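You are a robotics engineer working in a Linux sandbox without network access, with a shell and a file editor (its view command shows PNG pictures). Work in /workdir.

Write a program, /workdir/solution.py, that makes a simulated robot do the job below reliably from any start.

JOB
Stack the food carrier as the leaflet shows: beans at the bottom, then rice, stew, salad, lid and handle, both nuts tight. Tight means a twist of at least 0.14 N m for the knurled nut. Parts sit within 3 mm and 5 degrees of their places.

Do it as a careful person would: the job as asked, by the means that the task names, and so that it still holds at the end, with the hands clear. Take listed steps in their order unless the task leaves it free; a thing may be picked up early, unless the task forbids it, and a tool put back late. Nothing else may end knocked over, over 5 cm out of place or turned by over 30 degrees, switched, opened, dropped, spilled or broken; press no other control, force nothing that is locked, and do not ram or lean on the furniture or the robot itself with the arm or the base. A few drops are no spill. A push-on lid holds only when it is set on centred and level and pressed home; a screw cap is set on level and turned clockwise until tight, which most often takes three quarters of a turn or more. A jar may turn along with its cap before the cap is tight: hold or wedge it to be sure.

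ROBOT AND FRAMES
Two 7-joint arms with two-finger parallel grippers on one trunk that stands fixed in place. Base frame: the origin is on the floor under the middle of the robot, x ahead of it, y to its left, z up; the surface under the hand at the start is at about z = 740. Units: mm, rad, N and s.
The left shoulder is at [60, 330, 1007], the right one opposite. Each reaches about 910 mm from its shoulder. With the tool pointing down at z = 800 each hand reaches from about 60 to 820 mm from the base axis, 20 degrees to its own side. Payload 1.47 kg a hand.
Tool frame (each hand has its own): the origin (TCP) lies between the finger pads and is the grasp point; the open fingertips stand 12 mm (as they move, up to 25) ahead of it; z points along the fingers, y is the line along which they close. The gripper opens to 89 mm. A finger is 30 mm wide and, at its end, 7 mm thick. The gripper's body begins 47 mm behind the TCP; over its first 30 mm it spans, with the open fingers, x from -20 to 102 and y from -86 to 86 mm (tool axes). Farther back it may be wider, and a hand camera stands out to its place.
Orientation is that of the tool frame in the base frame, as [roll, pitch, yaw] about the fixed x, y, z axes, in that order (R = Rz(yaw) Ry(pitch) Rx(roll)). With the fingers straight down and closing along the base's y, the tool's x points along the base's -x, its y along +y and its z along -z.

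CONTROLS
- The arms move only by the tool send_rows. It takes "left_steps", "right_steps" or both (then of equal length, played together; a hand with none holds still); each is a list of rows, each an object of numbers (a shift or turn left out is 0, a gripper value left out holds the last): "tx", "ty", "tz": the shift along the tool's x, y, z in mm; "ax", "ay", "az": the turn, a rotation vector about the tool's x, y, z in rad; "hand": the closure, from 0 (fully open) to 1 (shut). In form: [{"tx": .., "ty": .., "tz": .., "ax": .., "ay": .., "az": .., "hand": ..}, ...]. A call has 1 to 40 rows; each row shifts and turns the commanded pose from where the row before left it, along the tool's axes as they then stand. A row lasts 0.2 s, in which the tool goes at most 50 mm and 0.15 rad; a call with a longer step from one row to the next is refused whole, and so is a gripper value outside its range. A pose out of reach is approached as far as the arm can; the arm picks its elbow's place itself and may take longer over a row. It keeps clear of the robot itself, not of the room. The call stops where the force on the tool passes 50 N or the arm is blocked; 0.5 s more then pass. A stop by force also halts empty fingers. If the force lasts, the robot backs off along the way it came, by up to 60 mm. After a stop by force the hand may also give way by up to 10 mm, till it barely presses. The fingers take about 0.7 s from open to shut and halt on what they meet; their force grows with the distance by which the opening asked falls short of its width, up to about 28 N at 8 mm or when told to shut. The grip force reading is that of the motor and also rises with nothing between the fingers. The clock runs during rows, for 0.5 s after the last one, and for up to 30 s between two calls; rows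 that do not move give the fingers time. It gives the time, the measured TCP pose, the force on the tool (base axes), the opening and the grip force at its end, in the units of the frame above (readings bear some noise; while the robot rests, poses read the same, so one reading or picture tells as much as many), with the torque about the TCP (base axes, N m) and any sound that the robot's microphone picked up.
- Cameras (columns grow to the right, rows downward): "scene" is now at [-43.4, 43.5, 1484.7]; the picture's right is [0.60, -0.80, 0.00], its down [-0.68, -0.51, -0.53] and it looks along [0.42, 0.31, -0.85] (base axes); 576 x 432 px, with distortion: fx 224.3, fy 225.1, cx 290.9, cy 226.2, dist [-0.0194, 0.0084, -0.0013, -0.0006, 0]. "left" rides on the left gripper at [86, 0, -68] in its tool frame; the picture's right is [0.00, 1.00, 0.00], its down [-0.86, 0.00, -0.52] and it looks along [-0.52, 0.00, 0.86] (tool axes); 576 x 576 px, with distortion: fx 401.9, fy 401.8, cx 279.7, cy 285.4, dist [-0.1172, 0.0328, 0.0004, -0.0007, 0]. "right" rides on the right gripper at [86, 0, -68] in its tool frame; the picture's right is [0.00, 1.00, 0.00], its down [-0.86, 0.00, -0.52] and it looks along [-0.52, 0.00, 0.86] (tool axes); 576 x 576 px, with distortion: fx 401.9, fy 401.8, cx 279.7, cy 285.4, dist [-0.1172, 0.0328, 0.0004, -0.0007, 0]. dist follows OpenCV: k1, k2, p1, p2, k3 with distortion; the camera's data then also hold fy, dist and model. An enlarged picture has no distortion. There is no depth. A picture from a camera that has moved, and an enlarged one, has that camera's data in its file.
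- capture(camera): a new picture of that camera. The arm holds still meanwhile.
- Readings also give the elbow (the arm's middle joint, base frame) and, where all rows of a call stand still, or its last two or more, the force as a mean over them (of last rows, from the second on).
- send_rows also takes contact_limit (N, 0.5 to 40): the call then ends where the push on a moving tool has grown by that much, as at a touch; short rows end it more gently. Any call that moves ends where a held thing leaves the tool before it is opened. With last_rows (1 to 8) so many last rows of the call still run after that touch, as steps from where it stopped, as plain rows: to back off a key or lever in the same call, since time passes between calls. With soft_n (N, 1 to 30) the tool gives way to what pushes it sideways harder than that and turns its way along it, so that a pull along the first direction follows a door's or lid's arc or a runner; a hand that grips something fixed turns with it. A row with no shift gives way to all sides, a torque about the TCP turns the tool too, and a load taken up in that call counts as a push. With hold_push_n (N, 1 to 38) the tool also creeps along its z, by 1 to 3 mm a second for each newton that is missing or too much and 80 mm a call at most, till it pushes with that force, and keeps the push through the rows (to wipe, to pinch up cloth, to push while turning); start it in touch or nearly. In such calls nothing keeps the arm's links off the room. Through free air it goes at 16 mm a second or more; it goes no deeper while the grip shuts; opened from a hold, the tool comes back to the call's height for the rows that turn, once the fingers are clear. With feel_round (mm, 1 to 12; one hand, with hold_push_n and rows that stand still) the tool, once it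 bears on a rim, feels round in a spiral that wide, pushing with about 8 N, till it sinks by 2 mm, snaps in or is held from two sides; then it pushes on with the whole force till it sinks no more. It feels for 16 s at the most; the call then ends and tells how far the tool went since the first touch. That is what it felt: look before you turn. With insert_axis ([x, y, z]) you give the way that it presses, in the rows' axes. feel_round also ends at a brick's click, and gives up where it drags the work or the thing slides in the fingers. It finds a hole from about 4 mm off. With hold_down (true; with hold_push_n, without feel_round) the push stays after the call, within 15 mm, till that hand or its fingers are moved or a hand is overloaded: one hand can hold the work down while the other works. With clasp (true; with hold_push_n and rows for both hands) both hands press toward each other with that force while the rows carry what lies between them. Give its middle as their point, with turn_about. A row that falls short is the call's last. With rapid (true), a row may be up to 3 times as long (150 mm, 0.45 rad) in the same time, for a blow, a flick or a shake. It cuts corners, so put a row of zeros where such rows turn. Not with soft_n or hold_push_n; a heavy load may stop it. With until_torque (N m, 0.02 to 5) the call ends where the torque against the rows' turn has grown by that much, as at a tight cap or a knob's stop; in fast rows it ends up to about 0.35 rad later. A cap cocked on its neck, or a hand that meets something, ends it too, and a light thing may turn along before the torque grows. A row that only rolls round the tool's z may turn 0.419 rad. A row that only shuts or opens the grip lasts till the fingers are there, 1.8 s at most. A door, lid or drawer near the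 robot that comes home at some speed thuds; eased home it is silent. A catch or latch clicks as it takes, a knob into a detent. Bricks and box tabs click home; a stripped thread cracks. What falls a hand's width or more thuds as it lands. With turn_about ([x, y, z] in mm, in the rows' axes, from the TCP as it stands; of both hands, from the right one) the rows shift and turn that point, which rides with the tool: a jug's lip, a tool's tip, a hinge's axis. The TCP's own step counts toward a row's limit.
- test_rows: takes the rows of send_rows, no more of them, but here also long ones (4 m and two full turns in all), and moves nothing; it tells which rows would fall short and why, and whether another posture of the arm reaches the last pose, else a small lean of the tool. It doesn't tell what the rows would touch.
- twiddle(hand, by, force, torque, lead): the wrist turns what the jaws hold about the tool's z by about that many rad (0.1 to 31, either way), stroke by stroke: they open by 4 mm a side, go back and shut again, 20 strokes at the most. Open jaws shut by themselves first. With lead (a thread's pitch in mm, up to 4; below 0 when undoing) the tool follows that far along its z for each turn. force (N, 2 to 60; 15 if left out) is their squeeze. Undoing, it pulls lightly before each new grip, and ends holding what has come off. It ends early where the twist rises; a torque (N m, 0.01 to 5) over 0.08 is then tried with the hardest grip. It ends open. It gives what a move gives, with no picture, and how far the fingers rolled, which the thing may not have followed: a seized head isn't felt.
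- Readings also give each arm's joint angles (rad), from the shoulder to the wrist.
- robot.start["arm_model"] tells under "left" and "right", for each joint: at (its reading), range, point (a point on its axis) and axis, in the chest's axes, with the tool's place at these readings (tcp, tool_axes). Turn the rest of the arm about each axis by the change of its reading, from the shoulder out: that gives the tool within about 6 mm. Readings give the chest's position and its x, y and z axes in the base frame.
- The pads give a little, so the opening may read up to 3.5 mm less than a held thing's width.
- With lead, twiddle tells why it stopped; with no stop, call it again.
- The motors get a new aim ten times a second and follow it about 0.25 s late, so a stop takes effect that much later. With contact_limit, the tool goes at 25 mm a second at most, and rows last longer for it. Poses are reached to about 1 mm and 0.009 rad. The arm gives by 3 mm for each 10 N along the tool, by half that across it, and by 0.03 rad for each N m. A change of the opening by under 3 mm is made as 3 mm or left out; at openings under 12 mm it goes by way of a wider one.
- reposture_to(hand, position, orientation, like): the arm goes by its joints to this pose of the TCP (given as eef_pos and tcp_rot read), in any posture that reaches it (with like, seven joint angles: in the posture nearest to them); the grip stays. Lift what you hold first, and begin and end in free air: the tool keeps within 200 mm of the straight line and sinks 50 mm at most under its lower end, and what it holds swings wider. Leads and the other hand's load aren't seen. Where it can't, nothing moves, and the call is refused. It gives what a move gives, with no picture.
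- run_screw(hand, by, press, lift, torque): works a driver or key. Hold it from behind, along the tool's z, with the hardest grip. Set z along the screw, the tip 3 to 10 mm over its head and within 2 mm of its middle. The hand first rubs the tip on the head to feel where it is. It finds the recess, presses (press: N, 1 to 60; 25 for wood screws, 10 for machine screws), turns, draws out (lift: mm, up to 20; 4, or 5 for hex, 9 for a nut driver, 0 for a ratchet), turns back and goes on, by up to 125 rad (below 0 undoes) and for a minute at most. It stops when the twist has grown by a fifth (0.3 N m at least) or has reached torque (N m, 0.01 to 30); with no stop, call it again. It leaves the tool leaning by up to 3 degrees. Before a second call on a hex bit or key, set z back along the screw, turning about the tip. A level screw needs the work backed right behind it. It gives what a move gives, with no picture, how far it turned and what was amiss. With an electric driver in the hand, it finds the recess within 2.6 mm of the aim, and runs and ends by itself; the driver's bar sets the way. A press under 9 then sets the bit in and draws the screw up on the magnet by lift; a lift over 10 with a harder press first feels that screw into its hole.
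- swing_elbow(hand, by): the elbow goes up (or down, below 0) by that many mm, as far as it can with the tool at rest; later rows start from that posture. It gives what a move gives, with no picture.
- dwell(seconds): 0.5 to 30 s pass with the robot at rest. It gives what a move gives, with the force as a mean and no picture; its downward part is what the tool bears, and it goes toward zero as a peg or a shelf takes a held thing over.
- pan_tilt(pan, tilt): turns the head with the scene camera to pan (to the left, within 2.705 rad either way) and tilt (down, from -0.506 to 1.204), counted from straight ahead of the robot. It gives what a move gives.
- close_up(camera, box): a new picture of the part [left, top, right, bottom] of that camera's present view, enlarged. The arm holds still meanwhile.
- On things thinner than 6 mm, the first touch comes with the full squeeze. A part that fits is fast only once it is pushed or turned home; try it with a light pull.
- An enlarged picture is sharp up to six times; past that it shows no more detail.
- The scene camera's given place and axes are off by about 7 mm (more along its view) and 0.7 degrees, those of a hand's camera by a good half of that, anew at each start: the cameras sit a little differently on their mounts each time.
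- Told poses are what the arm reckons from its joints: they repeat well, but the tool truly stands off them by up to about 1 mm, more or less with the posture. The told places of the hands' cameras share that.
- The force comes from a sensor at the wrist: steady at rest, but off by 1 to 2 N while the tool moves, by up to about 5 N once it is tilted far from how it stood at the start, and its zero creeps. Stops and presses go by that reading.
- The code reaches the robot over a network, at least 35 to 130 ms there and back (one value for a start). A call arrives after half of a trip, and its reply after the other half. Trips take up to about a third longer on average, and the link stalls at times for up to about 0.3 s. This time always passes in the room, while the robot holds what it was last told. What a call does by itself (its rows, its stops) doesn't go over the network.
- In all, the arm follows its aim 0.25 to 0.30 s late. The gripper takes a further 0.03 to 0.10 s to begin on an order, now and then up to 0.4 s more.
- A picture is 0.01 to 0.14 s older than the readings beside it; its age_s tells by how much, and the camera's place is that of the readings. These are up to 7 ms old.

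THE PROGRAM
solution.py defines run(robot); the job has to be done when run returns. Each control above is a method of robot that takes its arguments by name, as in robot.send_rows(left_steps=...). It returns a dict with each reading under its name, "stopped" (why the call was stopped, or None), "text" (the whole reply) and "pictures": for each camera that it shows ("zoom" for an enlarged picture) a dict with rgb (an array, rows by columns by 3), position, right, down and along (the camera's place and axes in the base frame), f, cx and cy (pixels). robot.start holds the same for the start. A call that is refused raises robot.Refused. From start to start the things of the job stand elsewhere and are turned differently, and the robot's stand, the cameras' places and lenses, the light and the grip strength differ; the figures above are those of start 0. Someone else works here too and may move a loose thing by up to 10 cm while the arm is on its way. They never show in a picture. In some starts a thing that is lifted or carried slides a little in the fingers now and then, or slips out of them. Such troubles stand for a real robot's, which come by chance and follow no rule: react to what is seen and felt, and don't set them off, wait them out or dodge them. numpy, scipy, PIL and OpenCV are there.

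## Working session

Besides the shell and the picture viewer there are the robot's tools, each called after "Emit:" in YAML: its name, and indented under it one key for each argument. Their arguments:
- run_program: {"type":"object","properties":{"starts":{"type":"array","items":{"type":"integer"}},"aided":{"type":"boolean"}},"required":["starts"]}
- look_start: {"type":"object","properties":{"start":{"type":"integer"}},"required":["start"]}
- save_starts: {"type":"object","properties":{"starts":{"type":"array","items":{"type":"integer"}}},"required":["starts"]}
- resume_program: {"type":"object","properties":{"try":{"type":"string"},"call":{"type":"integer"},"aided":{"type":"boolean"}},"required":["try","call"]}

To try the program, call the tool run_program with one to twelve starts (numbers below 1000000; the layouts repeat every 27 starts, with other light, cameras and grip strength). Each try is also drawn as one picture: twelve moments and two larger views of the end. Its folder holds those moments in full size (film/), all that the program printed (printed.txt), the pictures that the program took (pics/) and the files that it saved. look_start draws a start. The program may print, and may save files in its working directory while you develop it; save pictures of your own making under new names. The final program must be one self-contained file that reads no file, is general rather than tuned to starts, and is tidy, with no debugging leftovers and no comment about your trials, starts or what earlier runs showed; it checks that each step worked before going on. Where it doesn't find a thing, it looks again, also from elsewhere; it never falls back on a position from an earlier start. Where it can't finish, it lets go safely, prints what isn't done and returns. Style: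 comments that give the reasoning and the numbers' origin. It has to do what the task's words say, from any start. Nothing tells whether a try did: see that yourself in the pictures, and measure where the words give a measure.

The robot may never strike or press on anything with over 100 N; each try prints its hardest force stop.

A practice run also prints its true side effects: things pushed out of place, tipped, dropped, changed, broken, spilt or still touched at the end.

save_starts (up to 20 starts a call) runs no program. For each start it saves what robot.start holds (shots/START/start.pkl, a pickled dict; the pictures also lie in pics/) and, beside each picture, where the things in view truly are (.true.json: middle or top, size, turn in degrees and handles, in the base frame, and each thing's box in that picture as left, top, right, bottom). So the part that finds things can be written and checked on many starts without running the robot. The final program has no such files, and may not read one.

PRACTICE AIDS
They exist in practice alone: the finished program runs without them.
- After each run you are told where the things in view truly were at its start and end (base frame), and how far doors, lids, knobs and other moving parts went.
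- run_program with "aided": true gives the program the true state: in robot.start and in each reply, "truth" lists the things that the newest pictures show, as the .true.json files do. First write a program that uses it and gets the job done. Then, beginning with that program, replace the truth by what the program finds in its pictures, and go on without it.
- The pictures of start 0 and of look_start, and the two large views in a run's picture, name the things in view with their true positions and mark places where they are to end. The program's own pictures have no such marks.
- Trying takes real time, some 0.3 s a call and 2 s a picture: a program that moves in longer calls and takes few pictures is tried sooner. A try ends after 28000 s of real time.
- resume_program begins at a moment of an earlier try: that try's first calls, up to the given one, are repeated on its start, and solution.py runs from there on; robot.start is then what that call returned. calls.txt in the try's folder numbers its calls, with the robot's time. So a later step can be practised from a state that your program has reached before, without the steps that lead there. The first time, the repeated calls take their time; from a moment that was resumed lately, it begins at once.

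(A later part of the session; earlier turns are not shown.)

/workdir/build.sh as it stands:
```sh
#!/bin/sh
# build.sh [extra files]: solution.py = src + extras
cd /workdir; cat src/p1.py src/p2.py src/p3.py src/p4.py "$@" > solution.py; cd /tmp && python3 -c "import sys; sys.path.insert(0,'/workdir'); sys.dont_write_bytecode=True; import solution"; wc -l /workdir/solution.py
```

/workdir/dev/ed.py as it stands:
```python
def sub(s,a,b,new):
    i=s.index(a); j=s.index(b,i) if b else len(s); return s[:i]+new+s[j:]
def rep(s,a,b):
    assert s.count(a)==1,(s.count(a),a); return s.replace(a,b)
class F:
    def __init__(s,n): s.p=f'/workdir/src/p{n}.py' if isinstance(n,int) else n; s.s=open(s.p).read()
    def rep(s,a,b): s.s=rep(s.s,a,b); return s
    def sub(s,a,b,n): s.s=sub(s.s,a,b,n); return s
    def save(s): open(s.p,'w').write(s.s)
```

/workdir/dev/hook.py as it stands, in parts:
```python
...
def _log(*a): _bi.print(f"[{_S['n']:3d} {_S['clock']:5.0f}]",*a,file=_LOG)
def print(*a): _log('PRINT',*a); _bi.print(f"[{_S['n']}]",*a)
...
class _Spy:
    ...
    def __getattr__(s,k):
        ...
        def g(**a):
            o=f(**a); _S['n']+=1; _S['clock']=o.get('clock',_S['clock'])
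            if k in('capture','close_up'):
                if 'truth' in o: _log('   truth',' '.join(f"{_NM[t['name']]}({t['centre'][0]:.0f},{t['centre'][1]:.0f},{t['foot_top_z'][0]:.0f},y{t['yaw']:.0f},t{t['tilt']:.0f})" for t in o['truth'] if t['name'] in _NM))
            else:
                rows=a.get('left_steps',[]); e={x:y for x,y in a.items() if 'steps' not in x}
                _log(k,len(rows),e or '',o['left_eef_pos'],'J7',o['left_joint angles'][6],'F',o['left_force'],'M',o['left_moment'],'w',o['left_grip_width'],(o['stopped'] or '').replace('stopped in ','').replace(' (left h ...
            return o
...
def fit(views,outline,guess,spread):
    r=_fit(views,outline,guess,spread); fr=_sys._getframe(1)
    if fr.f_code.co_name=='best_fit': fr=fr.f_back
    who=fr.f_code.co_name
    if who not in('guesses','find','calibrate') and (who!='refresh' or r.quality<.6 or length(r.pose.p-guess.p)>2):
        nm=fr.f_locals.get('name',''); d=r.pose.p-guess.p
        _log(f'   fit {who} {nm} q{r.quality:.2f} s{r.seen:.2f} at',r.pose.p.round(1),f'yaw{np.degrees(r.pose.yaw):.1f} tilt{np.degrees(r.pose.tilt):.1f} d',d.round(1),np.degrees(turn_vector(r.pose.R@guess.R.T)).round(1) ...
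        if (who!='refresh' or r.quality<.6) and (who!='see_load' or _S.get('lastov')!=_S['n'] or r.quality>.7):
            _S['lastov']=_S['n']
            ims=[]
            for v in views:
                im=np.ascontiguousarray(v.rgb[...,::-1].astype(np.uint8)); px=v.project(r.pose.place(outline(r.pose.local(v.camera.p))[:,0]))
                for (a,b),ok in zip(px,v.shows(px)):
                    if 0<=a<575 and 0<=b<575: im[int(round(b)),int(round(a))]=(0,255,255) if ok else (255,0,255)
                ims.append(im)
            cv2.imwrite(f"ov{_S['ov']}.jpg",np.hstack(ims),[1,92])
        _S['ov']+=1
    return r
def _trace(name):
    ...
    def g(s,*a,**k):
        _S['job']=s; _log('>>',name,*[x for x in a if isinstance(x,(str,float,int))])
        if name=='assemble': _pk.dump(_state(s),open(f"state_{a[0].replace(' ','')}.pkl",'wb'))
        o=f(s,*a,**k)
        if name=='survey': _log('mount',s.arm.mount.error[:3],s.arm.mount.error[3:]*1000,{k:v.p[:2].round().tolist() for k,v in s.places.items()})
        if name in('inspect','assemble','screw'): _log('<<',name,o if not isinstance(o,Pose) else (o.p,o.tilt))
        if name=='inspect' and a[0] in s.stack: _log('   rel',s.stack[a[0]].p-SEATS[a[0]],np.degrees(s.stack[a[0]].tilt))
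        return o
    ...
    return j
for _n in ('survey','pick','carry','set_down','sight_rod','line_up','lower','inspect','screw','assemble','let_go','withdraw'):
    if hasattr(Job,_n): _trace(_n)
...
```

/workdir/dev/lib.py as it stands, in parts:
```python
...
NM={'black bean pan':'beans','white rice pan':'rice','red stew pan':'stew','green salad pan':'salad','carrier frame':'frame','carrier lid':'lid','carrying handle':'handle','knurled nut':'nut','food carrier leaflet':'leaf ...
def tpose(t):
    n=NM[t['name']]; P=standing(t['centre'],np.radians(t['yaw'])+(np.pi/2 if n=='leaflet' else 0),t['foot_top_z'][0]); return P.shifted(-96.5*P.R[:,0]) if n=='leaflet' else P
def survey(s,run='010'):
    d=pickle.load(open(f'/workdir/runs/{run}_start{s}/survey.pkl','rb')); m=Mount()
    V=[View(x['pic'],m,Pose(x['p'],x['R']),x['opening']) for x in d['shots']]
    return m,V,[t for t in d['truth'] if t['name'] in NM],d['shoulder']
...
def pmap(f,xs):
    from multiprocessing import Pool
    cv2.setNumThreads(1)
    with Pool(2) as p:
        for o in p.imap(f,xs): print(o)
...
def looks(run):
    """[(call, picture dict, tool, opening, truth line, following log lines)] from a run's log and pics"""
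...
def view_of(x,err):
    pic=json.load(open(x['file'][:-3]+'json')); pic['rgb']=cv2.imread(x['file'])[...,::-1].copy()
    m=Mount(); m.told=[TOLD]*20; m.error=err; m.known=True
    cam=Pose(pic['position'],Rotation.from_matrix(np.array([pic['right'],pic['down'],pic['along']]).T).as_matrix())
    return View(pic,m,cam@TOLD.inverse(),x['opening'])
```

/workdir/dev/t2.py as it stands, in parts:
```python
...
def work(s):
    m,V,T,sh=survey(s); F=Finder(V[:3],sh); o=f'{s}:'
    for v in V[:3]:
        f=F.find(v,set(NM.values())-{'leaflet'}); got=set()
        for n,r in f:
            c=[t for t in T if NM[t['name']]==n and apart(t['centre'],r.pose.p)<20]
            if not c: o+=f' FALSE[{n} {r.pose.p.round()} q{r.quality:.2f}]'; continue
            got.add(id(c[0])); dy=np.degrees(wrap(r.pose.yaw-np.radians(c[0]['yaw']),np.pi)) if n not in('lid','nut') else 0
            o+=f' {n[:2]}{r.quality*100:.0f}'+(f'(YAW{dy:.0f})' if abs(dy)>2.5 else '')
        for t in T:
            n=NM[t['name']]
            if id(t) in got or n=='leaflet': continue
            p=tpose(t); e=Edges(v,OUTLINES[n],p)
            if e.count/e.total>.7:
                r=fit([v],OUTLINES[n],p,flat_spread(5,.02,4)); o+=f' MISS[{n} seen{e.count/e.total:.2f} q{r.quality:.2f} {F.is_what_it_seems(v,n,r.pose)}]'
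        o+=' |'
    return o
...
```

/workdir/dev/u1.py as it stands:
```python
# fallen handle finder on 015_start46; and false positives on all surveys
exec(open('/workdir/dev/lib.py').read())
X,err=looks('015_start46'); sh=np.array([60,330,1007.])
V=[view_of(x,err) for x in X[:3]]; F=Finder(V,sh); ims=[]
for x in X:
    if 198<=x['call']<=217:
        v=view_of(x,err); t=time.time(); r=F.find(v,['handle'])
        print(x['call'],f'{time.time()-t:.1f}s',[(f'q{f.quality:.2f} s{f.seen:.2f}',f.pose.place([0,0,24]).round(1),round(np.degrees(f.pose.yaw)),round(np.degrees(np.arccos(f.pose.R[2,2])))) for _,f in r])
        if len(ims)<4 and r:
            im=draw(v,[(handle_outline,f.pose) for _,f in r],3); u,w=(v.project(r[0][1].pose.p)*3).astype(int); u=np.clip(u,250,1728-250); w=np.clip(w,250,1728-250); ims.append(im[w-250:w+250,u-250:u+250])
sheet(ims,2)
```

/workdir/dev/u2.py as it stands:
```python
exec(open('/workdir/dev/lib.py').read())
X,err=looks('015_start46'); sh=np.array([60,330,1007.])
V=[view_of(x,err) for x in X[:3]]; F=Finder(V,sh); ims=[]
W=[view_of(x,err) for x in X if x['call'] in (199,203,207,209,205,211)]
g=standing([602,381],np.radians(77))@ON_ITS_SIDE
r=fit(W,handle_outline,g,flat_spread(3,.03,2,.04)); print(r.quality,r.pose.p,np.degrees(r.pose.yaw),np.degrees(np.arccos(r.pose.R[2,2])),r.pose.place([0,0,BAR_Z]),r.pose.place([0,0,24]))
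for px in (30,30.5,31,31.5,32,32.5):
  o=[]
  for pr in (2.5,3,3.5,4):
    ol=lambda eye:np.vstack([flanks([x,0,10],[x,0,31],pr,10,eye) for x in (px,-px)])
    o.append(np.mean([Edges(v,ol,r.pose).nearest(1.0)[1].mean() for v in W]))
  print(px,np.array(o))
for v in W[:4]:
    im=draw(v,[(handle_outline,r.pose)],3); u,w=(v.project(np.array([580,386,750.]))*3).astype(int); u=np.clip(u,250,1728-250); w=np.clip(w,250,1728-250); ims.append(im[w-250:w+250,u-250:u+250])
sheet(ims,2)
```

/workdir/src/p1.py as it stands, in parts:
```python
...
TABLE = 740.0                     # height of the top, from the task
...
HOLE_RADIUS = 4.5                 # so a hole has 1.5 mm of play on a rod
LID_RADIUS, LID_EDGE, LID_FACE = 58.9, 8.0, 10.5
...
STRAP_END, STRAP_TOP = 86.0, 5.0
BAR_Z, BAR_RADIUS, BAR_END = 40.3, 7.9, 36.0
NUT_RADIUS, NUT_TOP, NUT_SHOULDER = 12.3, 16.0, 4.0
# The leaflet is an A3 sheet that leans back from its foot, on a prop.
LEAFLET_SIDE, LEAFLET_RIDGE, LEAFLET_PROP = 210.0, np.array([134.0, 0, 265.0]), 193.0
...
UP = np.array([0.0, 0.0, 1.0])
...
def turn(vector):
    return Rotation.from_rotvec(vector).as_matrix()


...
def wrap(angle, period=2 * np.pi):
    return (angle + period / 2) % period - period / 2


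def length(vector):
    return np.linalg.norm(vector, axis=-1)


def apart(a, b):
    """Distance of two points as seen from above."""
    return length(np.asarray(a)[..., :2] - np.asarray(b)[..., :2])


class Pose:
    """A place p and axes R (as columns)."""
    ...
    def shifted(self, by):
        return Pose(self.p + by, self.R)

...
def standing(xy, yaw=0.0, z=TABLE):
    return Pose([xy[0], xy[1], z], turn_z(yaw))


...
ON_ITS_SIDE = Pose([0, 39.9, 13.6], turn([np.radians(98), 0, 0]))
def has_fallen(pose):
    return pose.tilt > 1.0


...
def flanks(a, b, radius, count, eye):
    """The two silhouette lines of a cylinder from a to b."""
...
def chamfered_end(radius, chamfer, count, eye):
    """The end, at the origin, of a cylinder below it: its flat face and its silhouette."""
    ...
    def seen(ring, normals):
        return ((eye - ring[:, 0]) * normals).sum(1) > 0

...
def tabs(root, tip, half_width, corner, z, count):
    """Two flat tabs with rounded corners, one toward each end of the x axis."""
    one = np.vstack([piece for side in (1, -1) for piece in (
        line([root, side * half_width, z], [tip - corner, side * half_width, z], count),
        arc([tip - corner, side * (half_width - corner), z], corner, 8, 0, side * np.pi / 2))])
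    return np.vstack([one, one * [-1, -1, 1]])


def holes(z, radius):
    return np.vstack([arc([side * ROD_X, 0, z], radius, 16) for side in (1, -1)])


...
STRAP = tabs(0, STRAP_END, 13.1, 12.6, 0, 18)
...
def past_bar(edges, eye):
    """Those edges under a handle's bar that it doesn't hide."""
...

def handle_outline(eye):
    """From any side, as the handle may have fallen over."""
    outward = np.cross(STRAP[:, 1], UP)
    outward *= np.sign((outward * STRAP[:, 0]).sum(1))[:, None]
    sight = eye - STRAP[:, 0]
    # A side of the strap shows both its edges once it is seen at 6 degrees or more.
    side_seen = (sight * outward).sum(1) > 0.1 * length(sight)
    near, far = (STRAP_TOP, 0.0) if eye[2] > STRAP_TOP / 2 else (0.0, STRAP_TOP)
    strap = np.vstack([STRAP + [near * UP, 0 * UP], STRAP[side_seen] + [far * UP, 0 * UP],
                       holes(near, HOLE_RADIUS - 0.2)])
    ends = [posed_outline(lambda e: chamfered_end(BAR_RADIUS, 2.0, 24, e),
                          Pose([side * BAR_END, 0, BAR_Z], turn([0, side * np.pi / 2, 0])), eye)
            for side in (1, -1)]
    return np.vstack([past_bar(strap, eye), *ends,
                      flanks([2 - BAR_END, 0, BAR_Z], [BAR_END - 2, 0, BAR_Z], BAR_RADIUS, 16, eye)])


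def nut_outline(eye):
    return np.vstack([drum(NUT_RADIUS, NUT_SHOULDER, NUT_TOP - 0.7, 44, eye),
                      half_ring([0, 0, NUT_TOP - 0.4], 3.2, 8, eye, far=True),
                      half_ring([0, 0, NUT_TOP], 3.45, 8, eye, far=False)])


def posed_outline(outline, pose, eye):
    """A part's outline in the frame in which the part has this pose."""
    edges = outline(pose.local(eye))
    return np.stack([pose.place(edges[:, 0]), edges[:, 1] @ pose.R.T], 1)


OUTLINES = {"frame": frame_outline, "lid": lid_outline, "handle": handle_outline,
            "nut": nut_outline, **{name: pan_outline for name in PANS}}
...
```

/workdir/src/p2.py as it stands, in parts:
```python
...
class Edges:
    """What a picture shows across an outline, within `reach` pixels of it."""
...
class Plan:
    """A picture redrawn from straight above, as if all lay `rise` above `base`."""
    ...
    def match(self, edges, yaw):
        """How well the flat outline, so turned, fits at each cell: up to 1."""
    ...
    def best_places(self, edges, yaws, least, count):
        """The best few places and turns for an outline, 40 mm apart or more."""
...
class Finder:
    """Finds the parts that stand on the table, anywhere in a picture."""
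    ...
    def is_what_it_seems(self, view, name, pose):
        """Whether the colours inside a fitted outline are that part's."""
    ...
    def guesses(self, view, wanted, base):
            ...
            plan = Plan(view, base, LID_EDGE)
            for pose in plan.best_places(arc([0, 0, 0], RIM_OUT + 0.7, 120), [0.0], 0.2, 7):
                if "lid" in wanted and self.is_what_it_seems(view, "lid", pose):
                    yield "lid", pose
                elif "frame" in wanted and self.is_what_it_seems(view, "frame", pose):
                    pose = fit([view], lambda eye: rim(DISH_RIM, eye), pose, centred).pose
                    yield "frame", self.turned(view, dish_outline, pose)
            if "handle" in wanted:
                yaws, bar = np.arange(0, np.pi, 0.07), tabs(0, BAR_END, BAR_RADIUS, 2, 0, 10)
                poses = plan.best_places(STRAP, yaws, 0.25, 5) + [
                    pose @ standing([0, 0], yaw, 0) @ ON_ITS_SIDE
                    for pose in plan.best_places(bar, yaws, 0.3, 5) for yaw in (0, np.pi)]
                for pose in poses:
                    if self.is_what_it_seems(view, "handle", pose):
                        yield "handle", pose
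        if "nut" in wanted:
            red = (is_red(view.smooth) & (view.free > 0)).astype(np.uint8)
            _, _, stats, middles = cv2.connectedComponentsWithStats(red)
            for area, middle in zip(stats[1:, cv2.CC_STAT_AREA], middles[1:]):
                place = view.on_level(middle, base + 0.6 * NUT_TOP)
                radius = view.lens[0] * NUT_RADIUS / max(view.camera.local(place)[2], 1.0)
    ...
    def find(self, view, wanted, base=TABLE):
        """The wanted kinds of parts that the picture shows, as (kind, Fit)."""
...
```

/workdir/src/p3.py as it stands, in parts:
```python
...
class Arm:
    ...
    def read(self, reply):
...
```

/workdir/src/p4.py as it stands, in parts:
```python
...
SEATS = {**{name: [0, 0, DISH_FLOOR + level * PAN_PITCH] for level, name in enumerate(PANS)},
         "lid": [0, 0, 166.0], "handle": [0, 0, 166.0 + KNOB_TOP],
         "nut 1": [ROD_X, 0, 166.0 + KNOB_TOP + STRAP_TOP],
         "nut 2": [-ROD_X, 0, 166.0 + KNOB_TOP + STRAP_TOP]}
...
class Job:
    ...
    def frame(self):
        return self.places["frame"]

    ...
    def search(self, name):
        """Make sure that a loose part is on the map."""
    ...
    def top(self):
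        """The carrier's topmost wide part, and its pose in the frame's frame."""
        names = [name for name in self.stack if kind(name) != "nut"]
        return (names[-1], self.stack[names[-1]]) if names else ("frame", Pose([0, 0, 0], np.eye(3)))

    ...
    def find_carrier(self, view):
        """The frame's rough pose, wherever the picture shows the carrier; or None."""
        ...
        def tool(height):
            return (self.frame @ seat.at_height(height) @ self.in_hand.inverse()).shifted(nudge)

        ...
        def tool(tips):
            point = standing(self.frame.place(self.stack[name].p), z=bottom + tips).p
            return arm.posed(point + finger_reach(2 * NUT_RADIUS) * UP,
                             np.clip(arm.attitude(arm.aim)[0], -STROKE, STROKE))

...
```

View /workdir/pics/m.png

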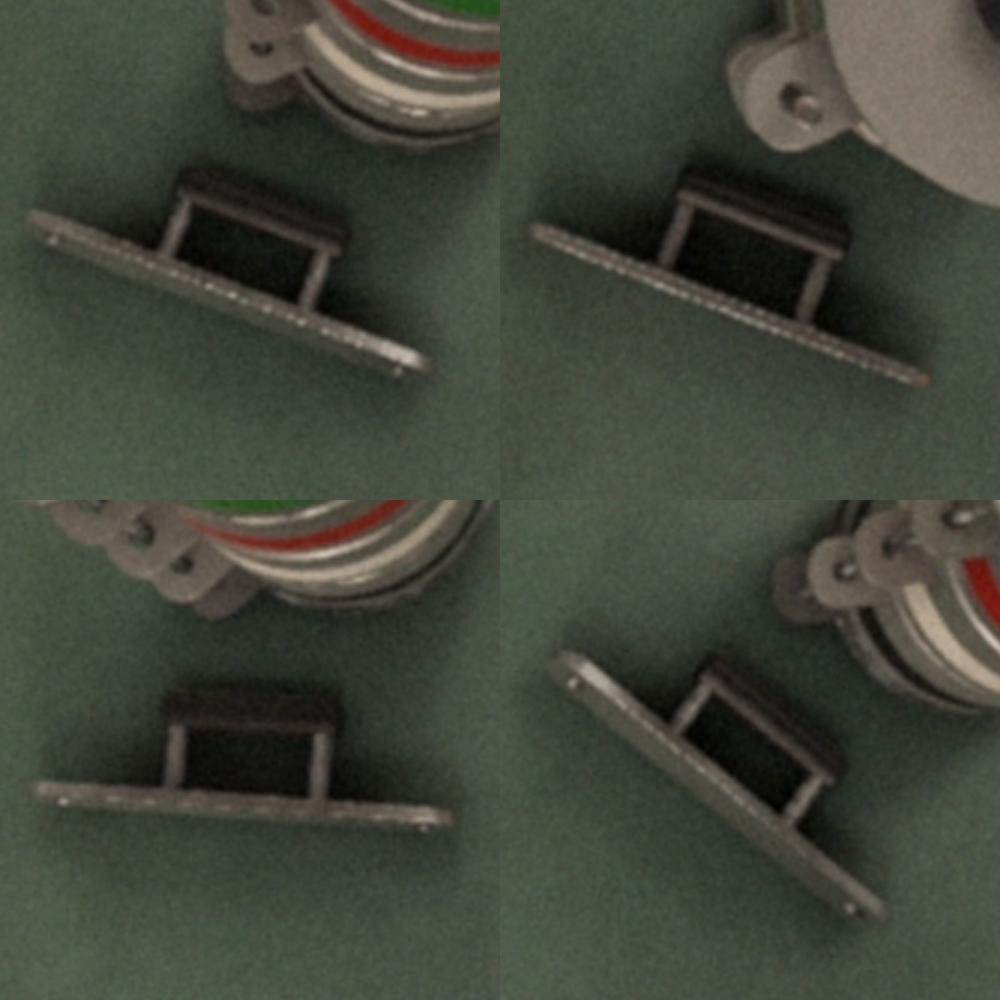

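```bash
cd /workdir && sed -i 's/(199,203,207,209,205,211)/(199,203,207,209)/' dev/u2.py && python3 dev/u2.py
```

```text
0.6809571286141576 [556.92 392.7  754.37] 77.38476380794552 97.86838456498194 [595.87 383.97 748.86] [580.12 387.5  751.09]
30 [0.3  0.27 0.3  0.36]
30.5 [0.19 0.14 0.16 0.25]
31 [0.1  0.08 0.09 0.14]
31.5 [0.06 0.05 0.05 0.08]
32 [0.05 0.04 0.05 0.07]
32.5 [0.06 0.04 0.05 0.08]
```

View /workdir/pics/m.png

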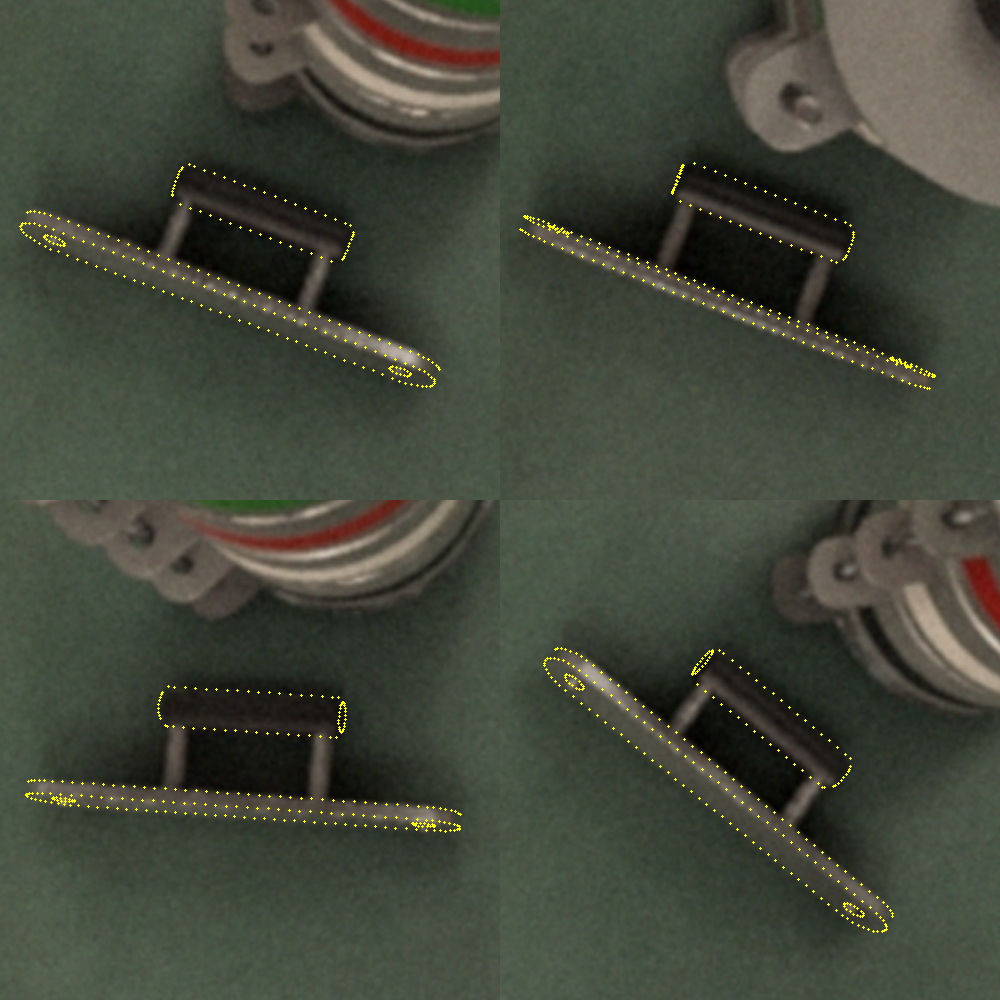

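```bash
cd /workdir && sed -i 's/(30,30.5,31,31.5,32,32.5)/(27,27.5,28,28.5,29,29.5)/; s/(2.5,3,3.5,4)/(2.5,3,3.5,4,4.5)/' dev/u2.py && python3 dev/u2.py
```

```text
0.6809571286141576 [556.92 392.7  754.37] 77.38476380794552 97.86838456498194 [595.87 383.97 748.86] [580.12 387.5  751.09]
27 [0.11 0.09 0.11 0.18 0.26]
27.5 [0.21 0.16 0.2  0.27 0.3 ]
28 [0.37 0.31 0.32 0.32 0.26]
28.5 [0.46 0.53 0.44 0.31 0.19]
29 [0.45 0.59 0.52 0.31 0.15]
29.5 [0.4  0.45 0.47 0.36 0.19]
```

```bash
cd /workdir/dev && python3 - <<'E'
from ed import *
F(1).rep("BAR_Z, BAR_RADIUS, BAR_END = 40.3, 7.9, 36.0\n","BAR_Z, BAR_RADIUS, BAR_END = 40.3, 7.9, 36.0\nPOST_X, POST_RADIUS = 29.0, 3.0   # the handle's bar stands on two posts\n").sub("def handle_outline(eye):","def nut_outline",'''def posts_and_bar(eye):
    edges = [flanks([2 - BAR_END, 0, BAR_Z], [BAR_END - 2, 0, BAR_Z], BAR_RADIUS, 16, eye)]
    for side in (1, -1):
        edges.append(posed_outline(lambda e: chamfered_end(BAR_RADIUS, 2.0, 24, e),
                                   Pose([side * BAR_END, 0, BAR_Z], turn([0, side * np.pi / 2, 0])), eye))
        if abs(eye[1]) > 1.5 * abs(eye[2]):      # from above, the posts hardly show
            x = side * POST_X
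            edges.append(flanks([x, 0, 13], [x, 0, 31], POST_RADIUS, 14, eye))
    return np.vstack(edges)


def handle_outline(eye):
    """From any side, as the handle may have fallen over."""
    outward = np.cross(STRAP[:, 1], UP)
    outward *= np.sign((outward * STRAP[:, 0]).sum(1))[:, None]
    sight = eye - STRAP[:, 0]
    # A side of the strap shows both its edges once it is seen at 6 degrees or more.
    side_seen = (sight * outward).sum(1) > 0.1 * length(sight)
    near, far = (STRAP_TOP, 0.0) if eye[2] > STRAP_TOP / 2 else (0.0, STRAP_TOP)
    strap = [STRAP + [near * UP, 0 * UP], STRAP[side_seen] + [far * UP, 0 * UP]]
    if abs(eye[2]) > 0.5 * abs(eye[1]):
        strap.append(holes(near, HOLE_RADIUS - 0.2))
    return np.vstack([past_bar(np.vstack(strap), eye), posts_and_bar(eye)])


''').save()
F(2).rep('''                yaws, bar = np.arange(0, np.pi, 0.07), tabs(0, BAR_END, BAR_RADIUS, 2, 0, 10)
                poses = plan.best_places(STRAP, yaws, 0.25, 5) + [
                    pose @ standing([0, 0], yaw, 0) @ ON_ITS_SIDE
                    for pose in plan.best_places(bar, yaws, 0.3, 5) for yaw in (0, np.pi)]
''','''                fallen = posed_outline(posts_and_bar, ON_ITS_SIDE, 400 * UP)
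                poses = plan.best_places(STRAP, np.arange(0, np.pi, 0.07), 0.25, 5) + [
                    pose @ ON_ITS_SIDE for pose in plan.best_places(fallen, np.arange(0, 2 * np.pi, 0.08), 0.25, 6)]
''').save()
E
cd .. && python3 dev/u1.py; cat > dev/u2.py <<'E'
exec(open('/workdir/dev/lib.py').read())
X,err=looks('015_start46'); sh=np.array([60,330,1007.])
V=[view_of(x,err) for x in X[:3]]; F=Finder(V,sh); ims=[]
for x in X:
    if x['call'] in (199,201,203,205,207,209,211,213,215,217):
        v=view_of(x,err); plan=Plan(v,TABLE,LID_EDGE)
        yaws, bar = np.arange(0, 2*np.pi, 0.08), posed_outline(posts_and_bar, ON_ITS_SIDE, 400 * UP)
        P=plan.best_places(bar,yaws,0.2,6); M=np.array([plan.match(bar,y) for y in yaws]).max(0)
        print(x['call'],[(p.p[:2].round().tolist(),round(np.degrees(p.yaw)),round(float(M[np.unravel_index(apart(plan.points,p.p).argmin(),M.shape)]),2),bool(F.is_what_it_seems(v,'handle',p@ON_ITS_SIDE))) for p in P])
E
python3 dev/u2.py
```

```text
199 2.6s [('q0.74 s1.00', array([581. , 387.8, 750.3]), 77, 98)]
201 2.7s []
203 2.6s [('q0.70 s1.00', array([579.4, 387.4, 750.3]), 77, 98)]
205 2.7s []
207 2.6s [('q0.72 s1.00', array([580.1, 387.6, 750.3]), 77, 98)]
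209 2.6s []
211 2.7s []
213 2.6s []
215 2.6s []
217 2.6s []
199 [([601.0, 384.0], 78, 0.66, True), ([769.0, 318.0], -112, 0.53, False), ([807.0, 302.0], 69, 0.49, False), ([723.0, 312.0], -167, 0.45, False), ([749.0, 266.0], 32, 0.45, False), ([561.0, 392.0], -103, 0.44, False)]
201 [([476.0, 935.0], 179, 0.34, False), ([282.0, 575.0], -90, 0.32, False), ([692.0, 963.0], 96, 0.31, True), ([652.0, 963.0], -99, 0.3, True), ([414.0, 515.0], -163, 0.29, False), ([616.0, 1131.0], 9, 0.28, False)]
203 [([594.0, 383.0], 78, 0.66, True), ([858.0, 451.0], -167, 0.51, False), ([856.0, 411.0], 5, 0.49, False), ([940.0, 519.0], -163, 0.47, False), ([708.0, 351.0], -117, 0.45, False), ([1034.0, 193.0], -80, 0.44, False)]
205 [([1009.0, 199.0], -12, 0.48, False), ([877.0, 215.0], -7, 0.48, False), ([1015.0, 239.0], 174, 0.45, False), ([827.0, 159.0], -90, 0.4, False), ([775.0, 257.0], -16, 0.39, False), ([875.0, 277.0], -172, 0.39, False)]
207 [([597.0, 386.0], 78, 0.62, True), ([741.0, 322.0], 46, 0.48, False), ([557.0, 394.0], -103, 0.48, False), ([843.0, 480.0], 160, 0.46, False), ([779.0, 306.0], 73, 0.45, False), ([217.0, 306.0], -90, 0.44, False)]
209 [([600.0, 383.0], 83, 0.62, True), ([844.0, 397.0], 9, 0.5, False), ([812.0, 349.0], -103, 0.49, False), ([888.0, 437.0], 179, 0.49, False), ([560.0, 391.0], -103, 0.48, False), ([712.0, 327.0], 138, 0.45, False)]
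211 [([411.0, 818.0], -7, 0.39, False), ([471.0, 920.0], 179, 0.36, False), ([241.0, 526.0], -135, 0.35, False), ([411.0, 858.0], -172, 0.35, True), ([203.0, 542.0], 92, 0.34, False), ([171.0, 602.0], -94, 0.33, False)]
213 [([860.0, 436.0], -172, 0.53, False), ([994.0, 510.0], 87, 0.47, True), ([844.0, 382.0], -21, 0.44, False), ([932.0, 442.0], 174, 0.42, False), ([776.0, 380.0], -167, 0.41, False), ([574.0, 446.0], -85, 0.4, False)]
215 [([846.0, 412.0], 0, 0.57, False), ([930.0, 160.0], -12, 0.49, False), ([1002.0, 360.0], -167, 0.47, False), ([644.0, 348.0], 73, 0.46, False), ([1018.0, 160.0], 0, 0.45, False), ([1008.0, 202.0], -172, 0.45, False)]
217 [([242.0, -239.0], 179, 0.41, False), ([244.0, -319.0], 5, 0.36, False), ([242.0, -279.0], 0, 0.36, False), ([288.0, -71.0], -103, 0.34, False), ([414.0, -13.0], -158, 0.33, True), ([390.0, -179.0], 105, 0.31, False)]
```

```bash
cd /workdir && cat > dev/u3.py <<'E'
# survey regression on 010_start0..11
exec(open('/workdir/dev/lib.py').read())
def one(s):
    m,V,T,sh=survey(s); F=Finder(V[:3],np.array(sh)); o=f'{s}:'
    TP=[(NM[t['name']],tpose(t)) for t in T]; seen=set()
    for v in V[:3]:
        for n,r in F.find(v,OUTLINES):
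            d=[(apart(p.p,r.pose.p),i) for i,(k,p) in enumerate(TP) if k==n]; d,i=min(d) if d else (999,-1)
            if d>15 or has_fallen(r.pose): o+=f' FALSE {n} q{r.quality:.2f} {r.pose.p.round()} tilt{r.pose.tilt:.1f}'
            else: seen.add(i); o+=f' {n[:2]}{r.quality*100:.0f}'
    return o+' missing '+str([k for i,(k,p) in enumerate(TP) if i not in seen and k!='leaflet'])
pmap(one,range(12))
E
python3 dev/u3.py; grep -n "\[3[345][0-9] " runs/015_start34/log.txt | cut -c1-200 | sed -n 1,50p
```

```text
0: st93 ri98 li99 ri95 sa96 fr87 ha86 be98 sa97 nu100 nu100 missing []
1: st99 ri92 li97 ri99 fr88 ha74 nu94 sa92 be99 nu82 missing []
2: st99 ri97 li100 ha82 sa98 be99 fr96 ha89 nu100 nu100 missing []
3: st98 ri99 li99 sa98 ri96 fr90 ha90 be99 sa98 nu84 nu100 missing []
4: st93 ri95 li99 ri95 sa95 fr75 ha91 nu98 be99 sa97 nu99 nu92 missing []
5: ri86 st92 li100 ri85 sa88 fr80 li100 ha78 be94 sa94 nu93 nu95 missing []
6: st99 ri98 li100 ha95 ri99 fr92 ha77 nu98 be100 sa100 nu100 nu100 missing []
7: ri88 st98 li100 ha93 ri92 sa99 fr84 ha76 be99 nu100 nu100 missing []
8: ri97 st96 li99 ri90 sa98 fr87 ha94 be96 sa98 nu93 nu95 missing []
9: st94 ri90 li98 ri90 sa93 fr88 ha75 be98 sa97 nu98 nu100 missing []
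10: st94 ri95 li100 ri96 sa96 fr81 ha88 nu97 sa97 be100 nu99 nu100 missing []
11: ri98 st99 li100 ri87 sa92 fr86 ha97 sa98 be98 nu97 nu87 missing []
505:[330   492]    truth frame(539,501,740,y-93,t0) beans(539,500,745,y-93,t0) rice(541,501,785,y-93,t0) stew(541,501,825,y-93,t0) salad(540,501,865,y-93,t0) lid(540,502,905,y143,t0) handle(539,500,92
506:[330   492]    fit see_load nut q0.84 s0.66 at [593.3 128.2 757.4] yaw0.2 tilt0.2 d [-0.4  0.1  0.7] [ 0.   0.1 -0. ] ov86
507:[331   495] send_rows 9  [562.1, 312.1, 783.4] J7 0.208 F [0.2, 0.7, 0.1] M [-0.11, 0.05, 0.02] w 24.4 
508:[332   495]    truth frame(539,501,740,y-93,t0) beans(539,500,745,y-93,t0) rice(541,501,785,y-93,t0) stew(541,501,825,y-93,t0) salad(540,501,865,y-93,t0) lid(540,502,905,y143,t0) handle(539,500,92
509:[332   495]    fit see_load nut q0.84 s0.66 at [562.2 311.9 756.8] yaw32.3 tilt0.3 d [-0.1 -0.  -0.1] [ 0.   0.1 -0. ] ov87
510:[333   498] send_rows 13  [562.2, 312.4, 1021.2] J7 0.229 F [-0.1, 0.8, 0.2] M [-0.12, 0.01, 0.0] w 24.4 
511:[334   498]    truth frame(539,501,740,y-93,t0) beans(539,500,745,y-93,t0) rice(541,501,785,y-93,t0) stew(541,501,825,y-93,t0) salad(540,501,865,y-93,t0) lid(540,502,905,y143,t0) handle(539,500,92
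512:[334   498]    fit see_load nut q0.84 s0.66 at [562.  312.4 994.3] yaw32.2 tilt0.2 d [0. 0. 0.] [-0.   0.2 -0. ] ov88
513:[334   498] >> sight_rod
514:[335   500] send_rows 7  [493.7, 418.6, 1020.9] J7 0.014 F [0.5, 0.8, 0.0] M [-0.13, 0.08, 0.01] w 24.4 
515:[336   500]    truth frame(539,501,740,y-93,t0) beans(539,500,745,y-93,t0) rice(541,501,785,y-93,t0) stew(541,501,825,y-93,t0) salad(540,501,865,y-93,t0) lid(540,502,905,y143,t0) handle(539,500,92
516:[336   500]    fit see_load nut q0.87 s0.66 at [493.5 418.5 994.3] yaw32.2 tilt0.3 d [-0. -0. -0.] [-0.   0.1  0. ] ov89
517:[336   500]    fit sight_rod  q0.15 s1.00 at [543.5 499.9 740. ] yaw91.6 tilt0.0 d [-1.4 -1.   0. ] [0. 0. 0.] ov90
518:[336   500] PRINT nut 2: the rod isn't where it was
519:[336   500] >> set_down
520:[337   505] send_rows 20  [562.9, 311.7, 837.2] J7 0.223 F [0.1, 0.7, 0.2] M [-0.1, 0.04, 0.0] w 24.4 
521:[338   511] send_rows 25 {'contact_limit': 4.0} [563.7, 312.5, 768.3] J7 0.211 F [0.4, 0.7, 0.3] M [-0.11, 0.08, 0.02] w 24.4 row 25: TOUCH; 
522:[338   511] >> let_go nut 2
523:[339   512] send_rows 1  [563.8, 312.5, 768.3] J7 0.211 F [0.5, 0.7, 0.2] M [-0.1, 0.09, 0.02] w 42.4 
524:[340   513] send_rows 4  [562.9, 312.0, 802.0] J7 0.218 F [0.2, 0.8, 0.1] M [-0.12, 0.05, 0.0] w 42.4 
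525:[341   518] send_rows 19  [484.8, 726.4, 1119.5] J7 0.023 F [0.4, 0.5, -0.2] M [-0.06, 0.07, -0.03] w 88.4 
526:[342   518]    truth frame(539,501,740,y-93,t0) beans(539,500,745,y-93,t0) rice(541,501,785,y-93,t0) stew(541,501,825,y-93,t0) salad(540,501,865,y-93,t0) lid(540,502,905,y143,t0) handle(539,500,92
527:[343   521] send_rows 10  [634.7, 417.4, 1119.9] J7 0.003 F [0.3, 0.6, -0.5] M [-0.07, 0.0, -0.06] w 88.4 
528:[344   521]    truth frame(539,501,740,y-93,t0) beans(539,500,745,y-93,t0) rice(541,501,785,y-93,t0) stew(541,501,825,y-93,t0) salad(540,501,865,y-93,t0) lid(540,502,905,y143,t0) handle(539,500,92
529:[345   524] send_rows 10  [583.5, 77.7, 1121.2] J7 -0.002 F [0.2, 1.0, -0.8] M [-0.14, -0.05, -0.08] w 88.4 
530:[346   524]    truth frame(539,501,740,y-93,t0) beans(539,500,745,y-93,t0) rice(541,501,785,y-93,t0) stew(541,501,825,y-93,t0) salad(540,501,865,y-93,t0) lid(540,502,905,y143,t0) handle(539,500,92
531:[347   527] send_rows 7  [486.2, 266.1, 1120.2] J7 0.019 F [0.6, 0.3, -0.4] M [-0.04, 0.02, -0.03] w 88.4 
532:[348   527]    truth frame(539,501,740,y-93,t0) beans(539,500,745,y-93,t0) rice(541,501,785,y-93,t0) stew(541,501,825,y-93,t0) salad(540,501,865,y-93,t0) lid(540,502,905,y143,t0) handle(539,500,92
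533:[349   530] send_rows 8  [447.7, 517.8, 1120.0] J7 0.145 F [0.3, 0.2, -0.3] M [-0.04, 0.04, -0.01] w 88.4 
534:[350   530]    truth frame(539,501,740,y-93,t0) beans(539,500,745,y-93,t0) rice(541,501,785,y-93,t0) stew(541,501,825,y-93,t0) salad(540,501,865,y-93,t0) lid(540,502,905,y143,t0) handle(539,500,92
535:[351   533] send_rows 8  [308.7, 763.3, 1119.7] J7 0.201 F [0.5, 0.0, -0.3] M [0.0, 0.08, 0.02] w 88.4 
536:[352   533]    truth frame(539,501,740,y-93,t0) beans(539,500,745,y-93,t0) rice(541,501,785,y-93,t0) stew(541,501,825,y-93,t0) salad(540,501,865,y-93,t0) lid(540,502,905,y143,t0) handle(539,500,92
537:[353   537] send_rows 11  [675.1, 666.0, 1120.0] J7 -0.073 F [0.5, 0.1, -0.3] M [-0.02, 0.06, 0.0] w 88.4 
538:[354   537]    truth frame(539,501,740,y-93,t0) beans(539,500,745,y-93,t0) rice(541,501,785,y-93,t0) stew(541,501,825,y-93,t0) salad(540,501,865,y-93,t0) lid(540,502,905,y143,t0) handle(539,500,92
539:[355   541] send_rows 13  [747.1, 191.7, 1119.8] J7 -0.003 F [0.3, 0.4, -0.9] M [-0.05, -0.04, -0.03] w 88.4 
540:[356   541]    truth frame(539,501,740,y-93,t0) beans(539,500,745,y-93,t0) rice(541,501,785,y-93,t0) stew(541,501,825,y-93,t0) salad(540,501,865,y-93,t0) lid(540,502,905,y143,t0) handle(539,500,92
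541:[357   545] send_rows 11  [479.3, -101.1, 1119.6] J7 0.007 F [0.0, 1.0, -0.5] M [-0.14, -0.05, -0.04] w 88.4 
542:[358   545]    truth frame(539,501,740,y-93,t0) beans(539,500,745,y-93,t0) rice(541,501,785,y-93,t0) stew(541,501,825,y-93,t0) salad(540,501,865,y-93,t0) lid(540,502,905,y143,t0) handle(539,500,92
543:[358   545] PRINT nut 2: the frame is nowhere to be seen
544:[359   550] send_rows 21  [483.1, 725.6, 1118.4] J7 0.04 F [0.8, 0.3, 0.2] M [-0.06, 0.13, 0.01] w 88.4 
```

```bash
cd /workdir && cat > dev/u4.py <<'E'
# find_carrier in every picture of some runs, against the truth
exec(open('/workdir/dev/lib.py').read())
def one(run):
    X,err=looks(run); sh=np.array([60,330,1007.]); F=Finder([view_of(x,err) for x in X[:3]],sh); o=run+':'
    for x in X[6:]:
        v=view_of(x,err)
        if x['opening']<80 or abs(v.tool.p[2]-1120)>5: continue
        t=[l for l in x['lines'] if 'truth' in l][0]; T={m[0]:np.array(m[1:],float) for m in re.findall(r'(\w+)\((-?\d+),(-?\d+),(-?\d+),y(-?\d+)',t)}
        if 'frame' not in T: continue
        j=Job.__new__(Job); j.finder=F; fr=standing(T['frame'],np.radians(T['frame'][3])); j.places={'frame':fr.shifted(np.array([60,-40,0]))}
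        j.stack={n:Pose(SEATS[n],np.eye(3)) for n in list(SEATS)[:6] if n in T and apart(T[n],fr.p)<6 and abs(T[n][2]-740-SEATS[n][2])<4}
        e=Edges(v,j.carrier_outline,fr); r=j.find_carrier(v)
        o+=f" {x['call']}{j.top()[0][:2]}/s{e.count/e.total:.1f}:"+('none' if r is None else f'{apart(r.p,fr.p):.1f},{np.degrees(wrap(r.yaw-fr.yaw,np.pi)):.0f}')
    return o
pmap(one,sorted(os.path.basename(f) for f in glob.glob('/workdir/runs/01[45]_start*')))
E
timeout 570 python3 dev/u4.py | cut -c1-900
```

```text
014_start0: 89ri/s1.0:none 156sa/s0.1:none
014_start1:
014_start13: 29fr/s0.9:0.5,0
014_start29: 139sa/s0.1:none
014_start41:
014_start51: 27fr/s0.9:0.9,-1
015_start29: 37fr/s0.8:1.0,0 48fr/s0.8:0.9,0 89be/s0.8:1.9,-1 226st/s1.0:1.9,0 276sa/s0.7:1.5,1 324li/s1.0:1.7,0 393ha/s1.0:none 395ha/s0.4:none 397ha/s0.6:3.0,1 399ha/s0.0:none 401ha/s0.0:none 403ha/s1.0:0.7,-0 405ha/s0.0:none 407ha/s0.4:none 409ha/s0.0:none 411ha/s0.0:none 418ha/s1.0:1.9,0 420ha/s0.4:none 422ha/s0.6:none 424ha/s0.0:none 426ha/s0.0:none 428ha/s1.0:none 430ha/s0.0:none 432ha/s0.4:none 434ha/s0.0:none 436ha/s0.0:none
015_start30: 143sa/s0.7:1.5,0 328ha/s0.8:1.4,-0
015_start31: 61be/s1.0:1.7,-0 136st/s0.7:1.2,-0 182sa/s1.0:1.9,0 284ha/s1.0:1.2,-0 286ha/s0.0:none 288ha/s1.0:1.1,0 290ha/s0.0:none 292ha/s0.7:1.3,-0 294ha/s0.9:1.2,0 296ha/s0.0:none 298ha/s0.1:none 300ha/s0.1:none 302ha/s0.0:none 399ha/s0.7:1.8,0
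015_start32: 148sa/s0.8:0.7,57 252li/s0.8:0.1,0 494li/s0.8:0.7,1
015_start33: 148sa/s0.8:0.6,0 163sa/s0.8:0.6,0 215li/s1.0:1.6,0
015_start34: 145sa/s0.6:none 158sa/s0.7:0.8,-0 342ha/s0.0:none 344ha/s0.6:0.5,-0 346ha/s0.0:none 348ha/s0.3:none 350ha/s1.0:none 352ha/s0.0:none 354ha/s0.2:none 356ha/s0.0:none 358ha/s0.0:none 360ha/s0.0:none 362ha/s0.6:0.8,-0 364ha/s0.0:none 366ha/s0.3:none 368ha/s1.0:1.5,-0 370ha/s0.0:none 372ha/s0.2:none 374ha/s0.0:none 376ha/s0.0:none 378ha/s0.0:none 380ha/s0.6:0.7,-0 382ha/s0.0:none 384ha/s0.3:none 386ha/s1.0:1.7,-2 388ha/s0.0:none 390ha/s0.2:none 392ha/s0.0:none 394ha/s0.0:none 396ha/s0.0:none 398ha/s0.6:0.6,-0 400ha/s0.0:none 402ha/s0.3:none 404ha/s1.0:1.7,-2 406ha/s0.0:none 408ha/s0.2:none 410ha/s0.0:none 412ha/s0.0:none 414ha/s0.0:none 416ha/s0.6:0.5,-0 418ha/s0.0:none 420ha/s0.3:none 422ha/s1.0:none 424ha/s0.0:none 426ha/s0.2:none 428ha/s0.0:none 430ha/s0.0:none 432ha/s0.0:none 434ha/s0.6:1.6,-1 436ha/s0.0:none 438ha/s0.3:none 440ha/s1.0:2.0,-2 442ha/s0.0:none 444ha/s0.2:none 4
015_start38: 20fr/s0.6:2.4,0 93ri/s1.0:1.7,-1 147st/s1.0:1.6,0 189sa/s0.6:1.9,0 316ha/s0.8:1.7,0
015_start46: 157sa/s0.8:0.8,0 199li/s0.9:1.6,0 201li/s0.0:none 203li/s1.0:1.6,1 205li/s0.1:none 207li/s1.0:1.1,0 209li/s0.3:none 211li/s0.0:none 213li/s0.0:none 215li/s0.5:1.3,0 217li/s0.0:none 219li/s0.9:1.5,0 221li/s0.0:none 223li/s1.0:1.6,1 225li/s0.1:none 227li/s1.0:1.3,0 229li/s0.3:none 231li/s0.0:none 233li/s0.0:none 235li/s0.5:1.2,-0 237li/s0.0:none 239li/s0.9:0.9,0 241li/s0.0:none 243li/s1.0:1.2,1 245li/s0.1:none 247li/s1.0:1.2,0 249li/s0.3:none 251li/s0.0:none 253li/s0.0:none 255li/s0.5:0.8,-0 257li/s0.0:none 259li/s0.9:1.6,1 261li/s0.0:none 263li/s1.0:1.0,1 265li/s0.1:none 267li/s1.0:0.9,0 269li/s0.3:none 271li/s0.0:none 273li/s0.0:none 275li/s0.5:1.9,0 277li/s0.0:none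 279li/s0.9:1.7,0 281li/s0.0:none 283li/s1.0:1.2,1 285li/s0.1:none 287li/s1.0:0.7,0 289li/s0.3:none 291li/s0.0:none 293li/s0.0:none 295li/s0.5:1.3,0 297li/s0.0:none 299li/s0.9:1.2,0 301li/s0.0:none 303li/s1.0:1.2,
015_start50: 145sa/s0.7:0.9,0 332ha/s0.9:2.4,0
015_start51: 115st/s1.0:0.9,1 161sa/s0.7:1.6,1 238ha/s0.8:1.9,0 453ha/s0.8:2.0,-0
```

```bash
cd /workdir/dev && python3 - <<'E'
from ed import *
f=F('/workdir/dev/hook.py')
f.rep("for _n in ('survey','pick','carry','set_down','sight_rod','line_up','lower','inspect','screw','assemble','let_go','withdraw'):",
      "for _n in ('survey','search','pick','carry','set_down','measure_rods','sight_rod','line_up','lower','inspect','screw','tighten','assemble','let_go','withdraw'):")
f.rep("if name in('inspect','assemble','screw'):","if name=='measure_rods': _log('   frame',o is not None,s.frame.p,round(np.degrees(s.frame.yaw),1))\n        if name=='sight_rod': _log('   frame',s.frame.p)\n        if name in('inspect','assemble','screw','tighten'):")
f.rep("if 'truth' in o: _log(","if 'truth' in o and k=='capture': _log(")
f.rep("{t['centre'][0]:.0f},{t['centre'][1]:.0f},{t['foot_top_z'][0]:.0f}","{t['centre'][0]:.0f},{t['centre'][1]:.0f},{t['foot_top_z'][0]:.0f}")
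f.rep("    if fr.f_code.co_name=='best_fit': fr=fr.f_back\n","    if fr.f_code.co_name=='best_fit': fr=fr.f_back\n    if fr.f_code.co_name=='find_carrier' and r.quality<.6: return r\n")
f.rep("if 0<=a<575 and 0<=b<575:","if 0<=a<im.shape[1]-1 and 0<=b<im.shape[0]-1:")
f.rep("(who!='see_load' or","(who not in('see_load','find_tip') or")
f.save()
E
cat > sum.py <<'E'
import sys,re,glob
for f in sorted(glob.glob(f'/workdir/runs/{sys.argv[1]}_start*/log.txt'),key=lambda f:int(f.split('start')[1].split('/')[0])):
    L=open(f).read().split('\n'); o=f.split('/')[3][9:]+':'; part=None; stage=None; D={}; best={}
    for l in L:
        m=re.search(r'>> (\w+) ?(.*)',l)
        if m:
            stage=m[1]
            if stage=='assemble': part=m[2]; D[part]=d=dict(touch=0,see_load=1,find_tip=1,lu=0,st=0,tw=[],rel='',pick=0)
            if stage=='pick': d['pick']+=1
        if not part: continue
        if stage=='lower' and 'TOUCH' in l: d['touch']+=1
        if stage=='line_up' and 'send_rows' in l: d['lu']+=1
        m=re.search(r'^\[ *(\d+) .*fit (see_load|find_tip).* q([\d.]+)',l)
        if m: k=(part,m[2],m[1]); best[k]=max(best.get(k,0),float(m[3]))
        if 'until_torque' in l: d['st']+=1
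        m=re.search(r'<< tighten ([-\d.e]+)',l)
        if m: d['tw'].append(f'{float(m[1]):.2f}')
        m=re.search(r'rel \[(.*)\]',l)
        if m and part[0]!='n': d['rel']=f" z{float(m[1].split()[2]):.1f}"
    for (p,k,_),q in best.items(): D[p][k]=min(D[p][k],q)
    for p,d in D.items(): o+=f" {p[:2]}{p[-1] if p[0]=='n' else ''}[p{d['pick']} l{d['lu']} t{d['touch']} q{d['see_load']:.2f} r{d['find_tip']:.2f}{d['rel']}"+(f" s{d['st']} {' '.join(d['tw'])}" if d['st'] else '')+']'
    print(o.replace('0.','.'),L[-2][:11])
E
cd .. && ./build.sh dev/hook.py
```

```text
1870 /workdir/solution.py
```

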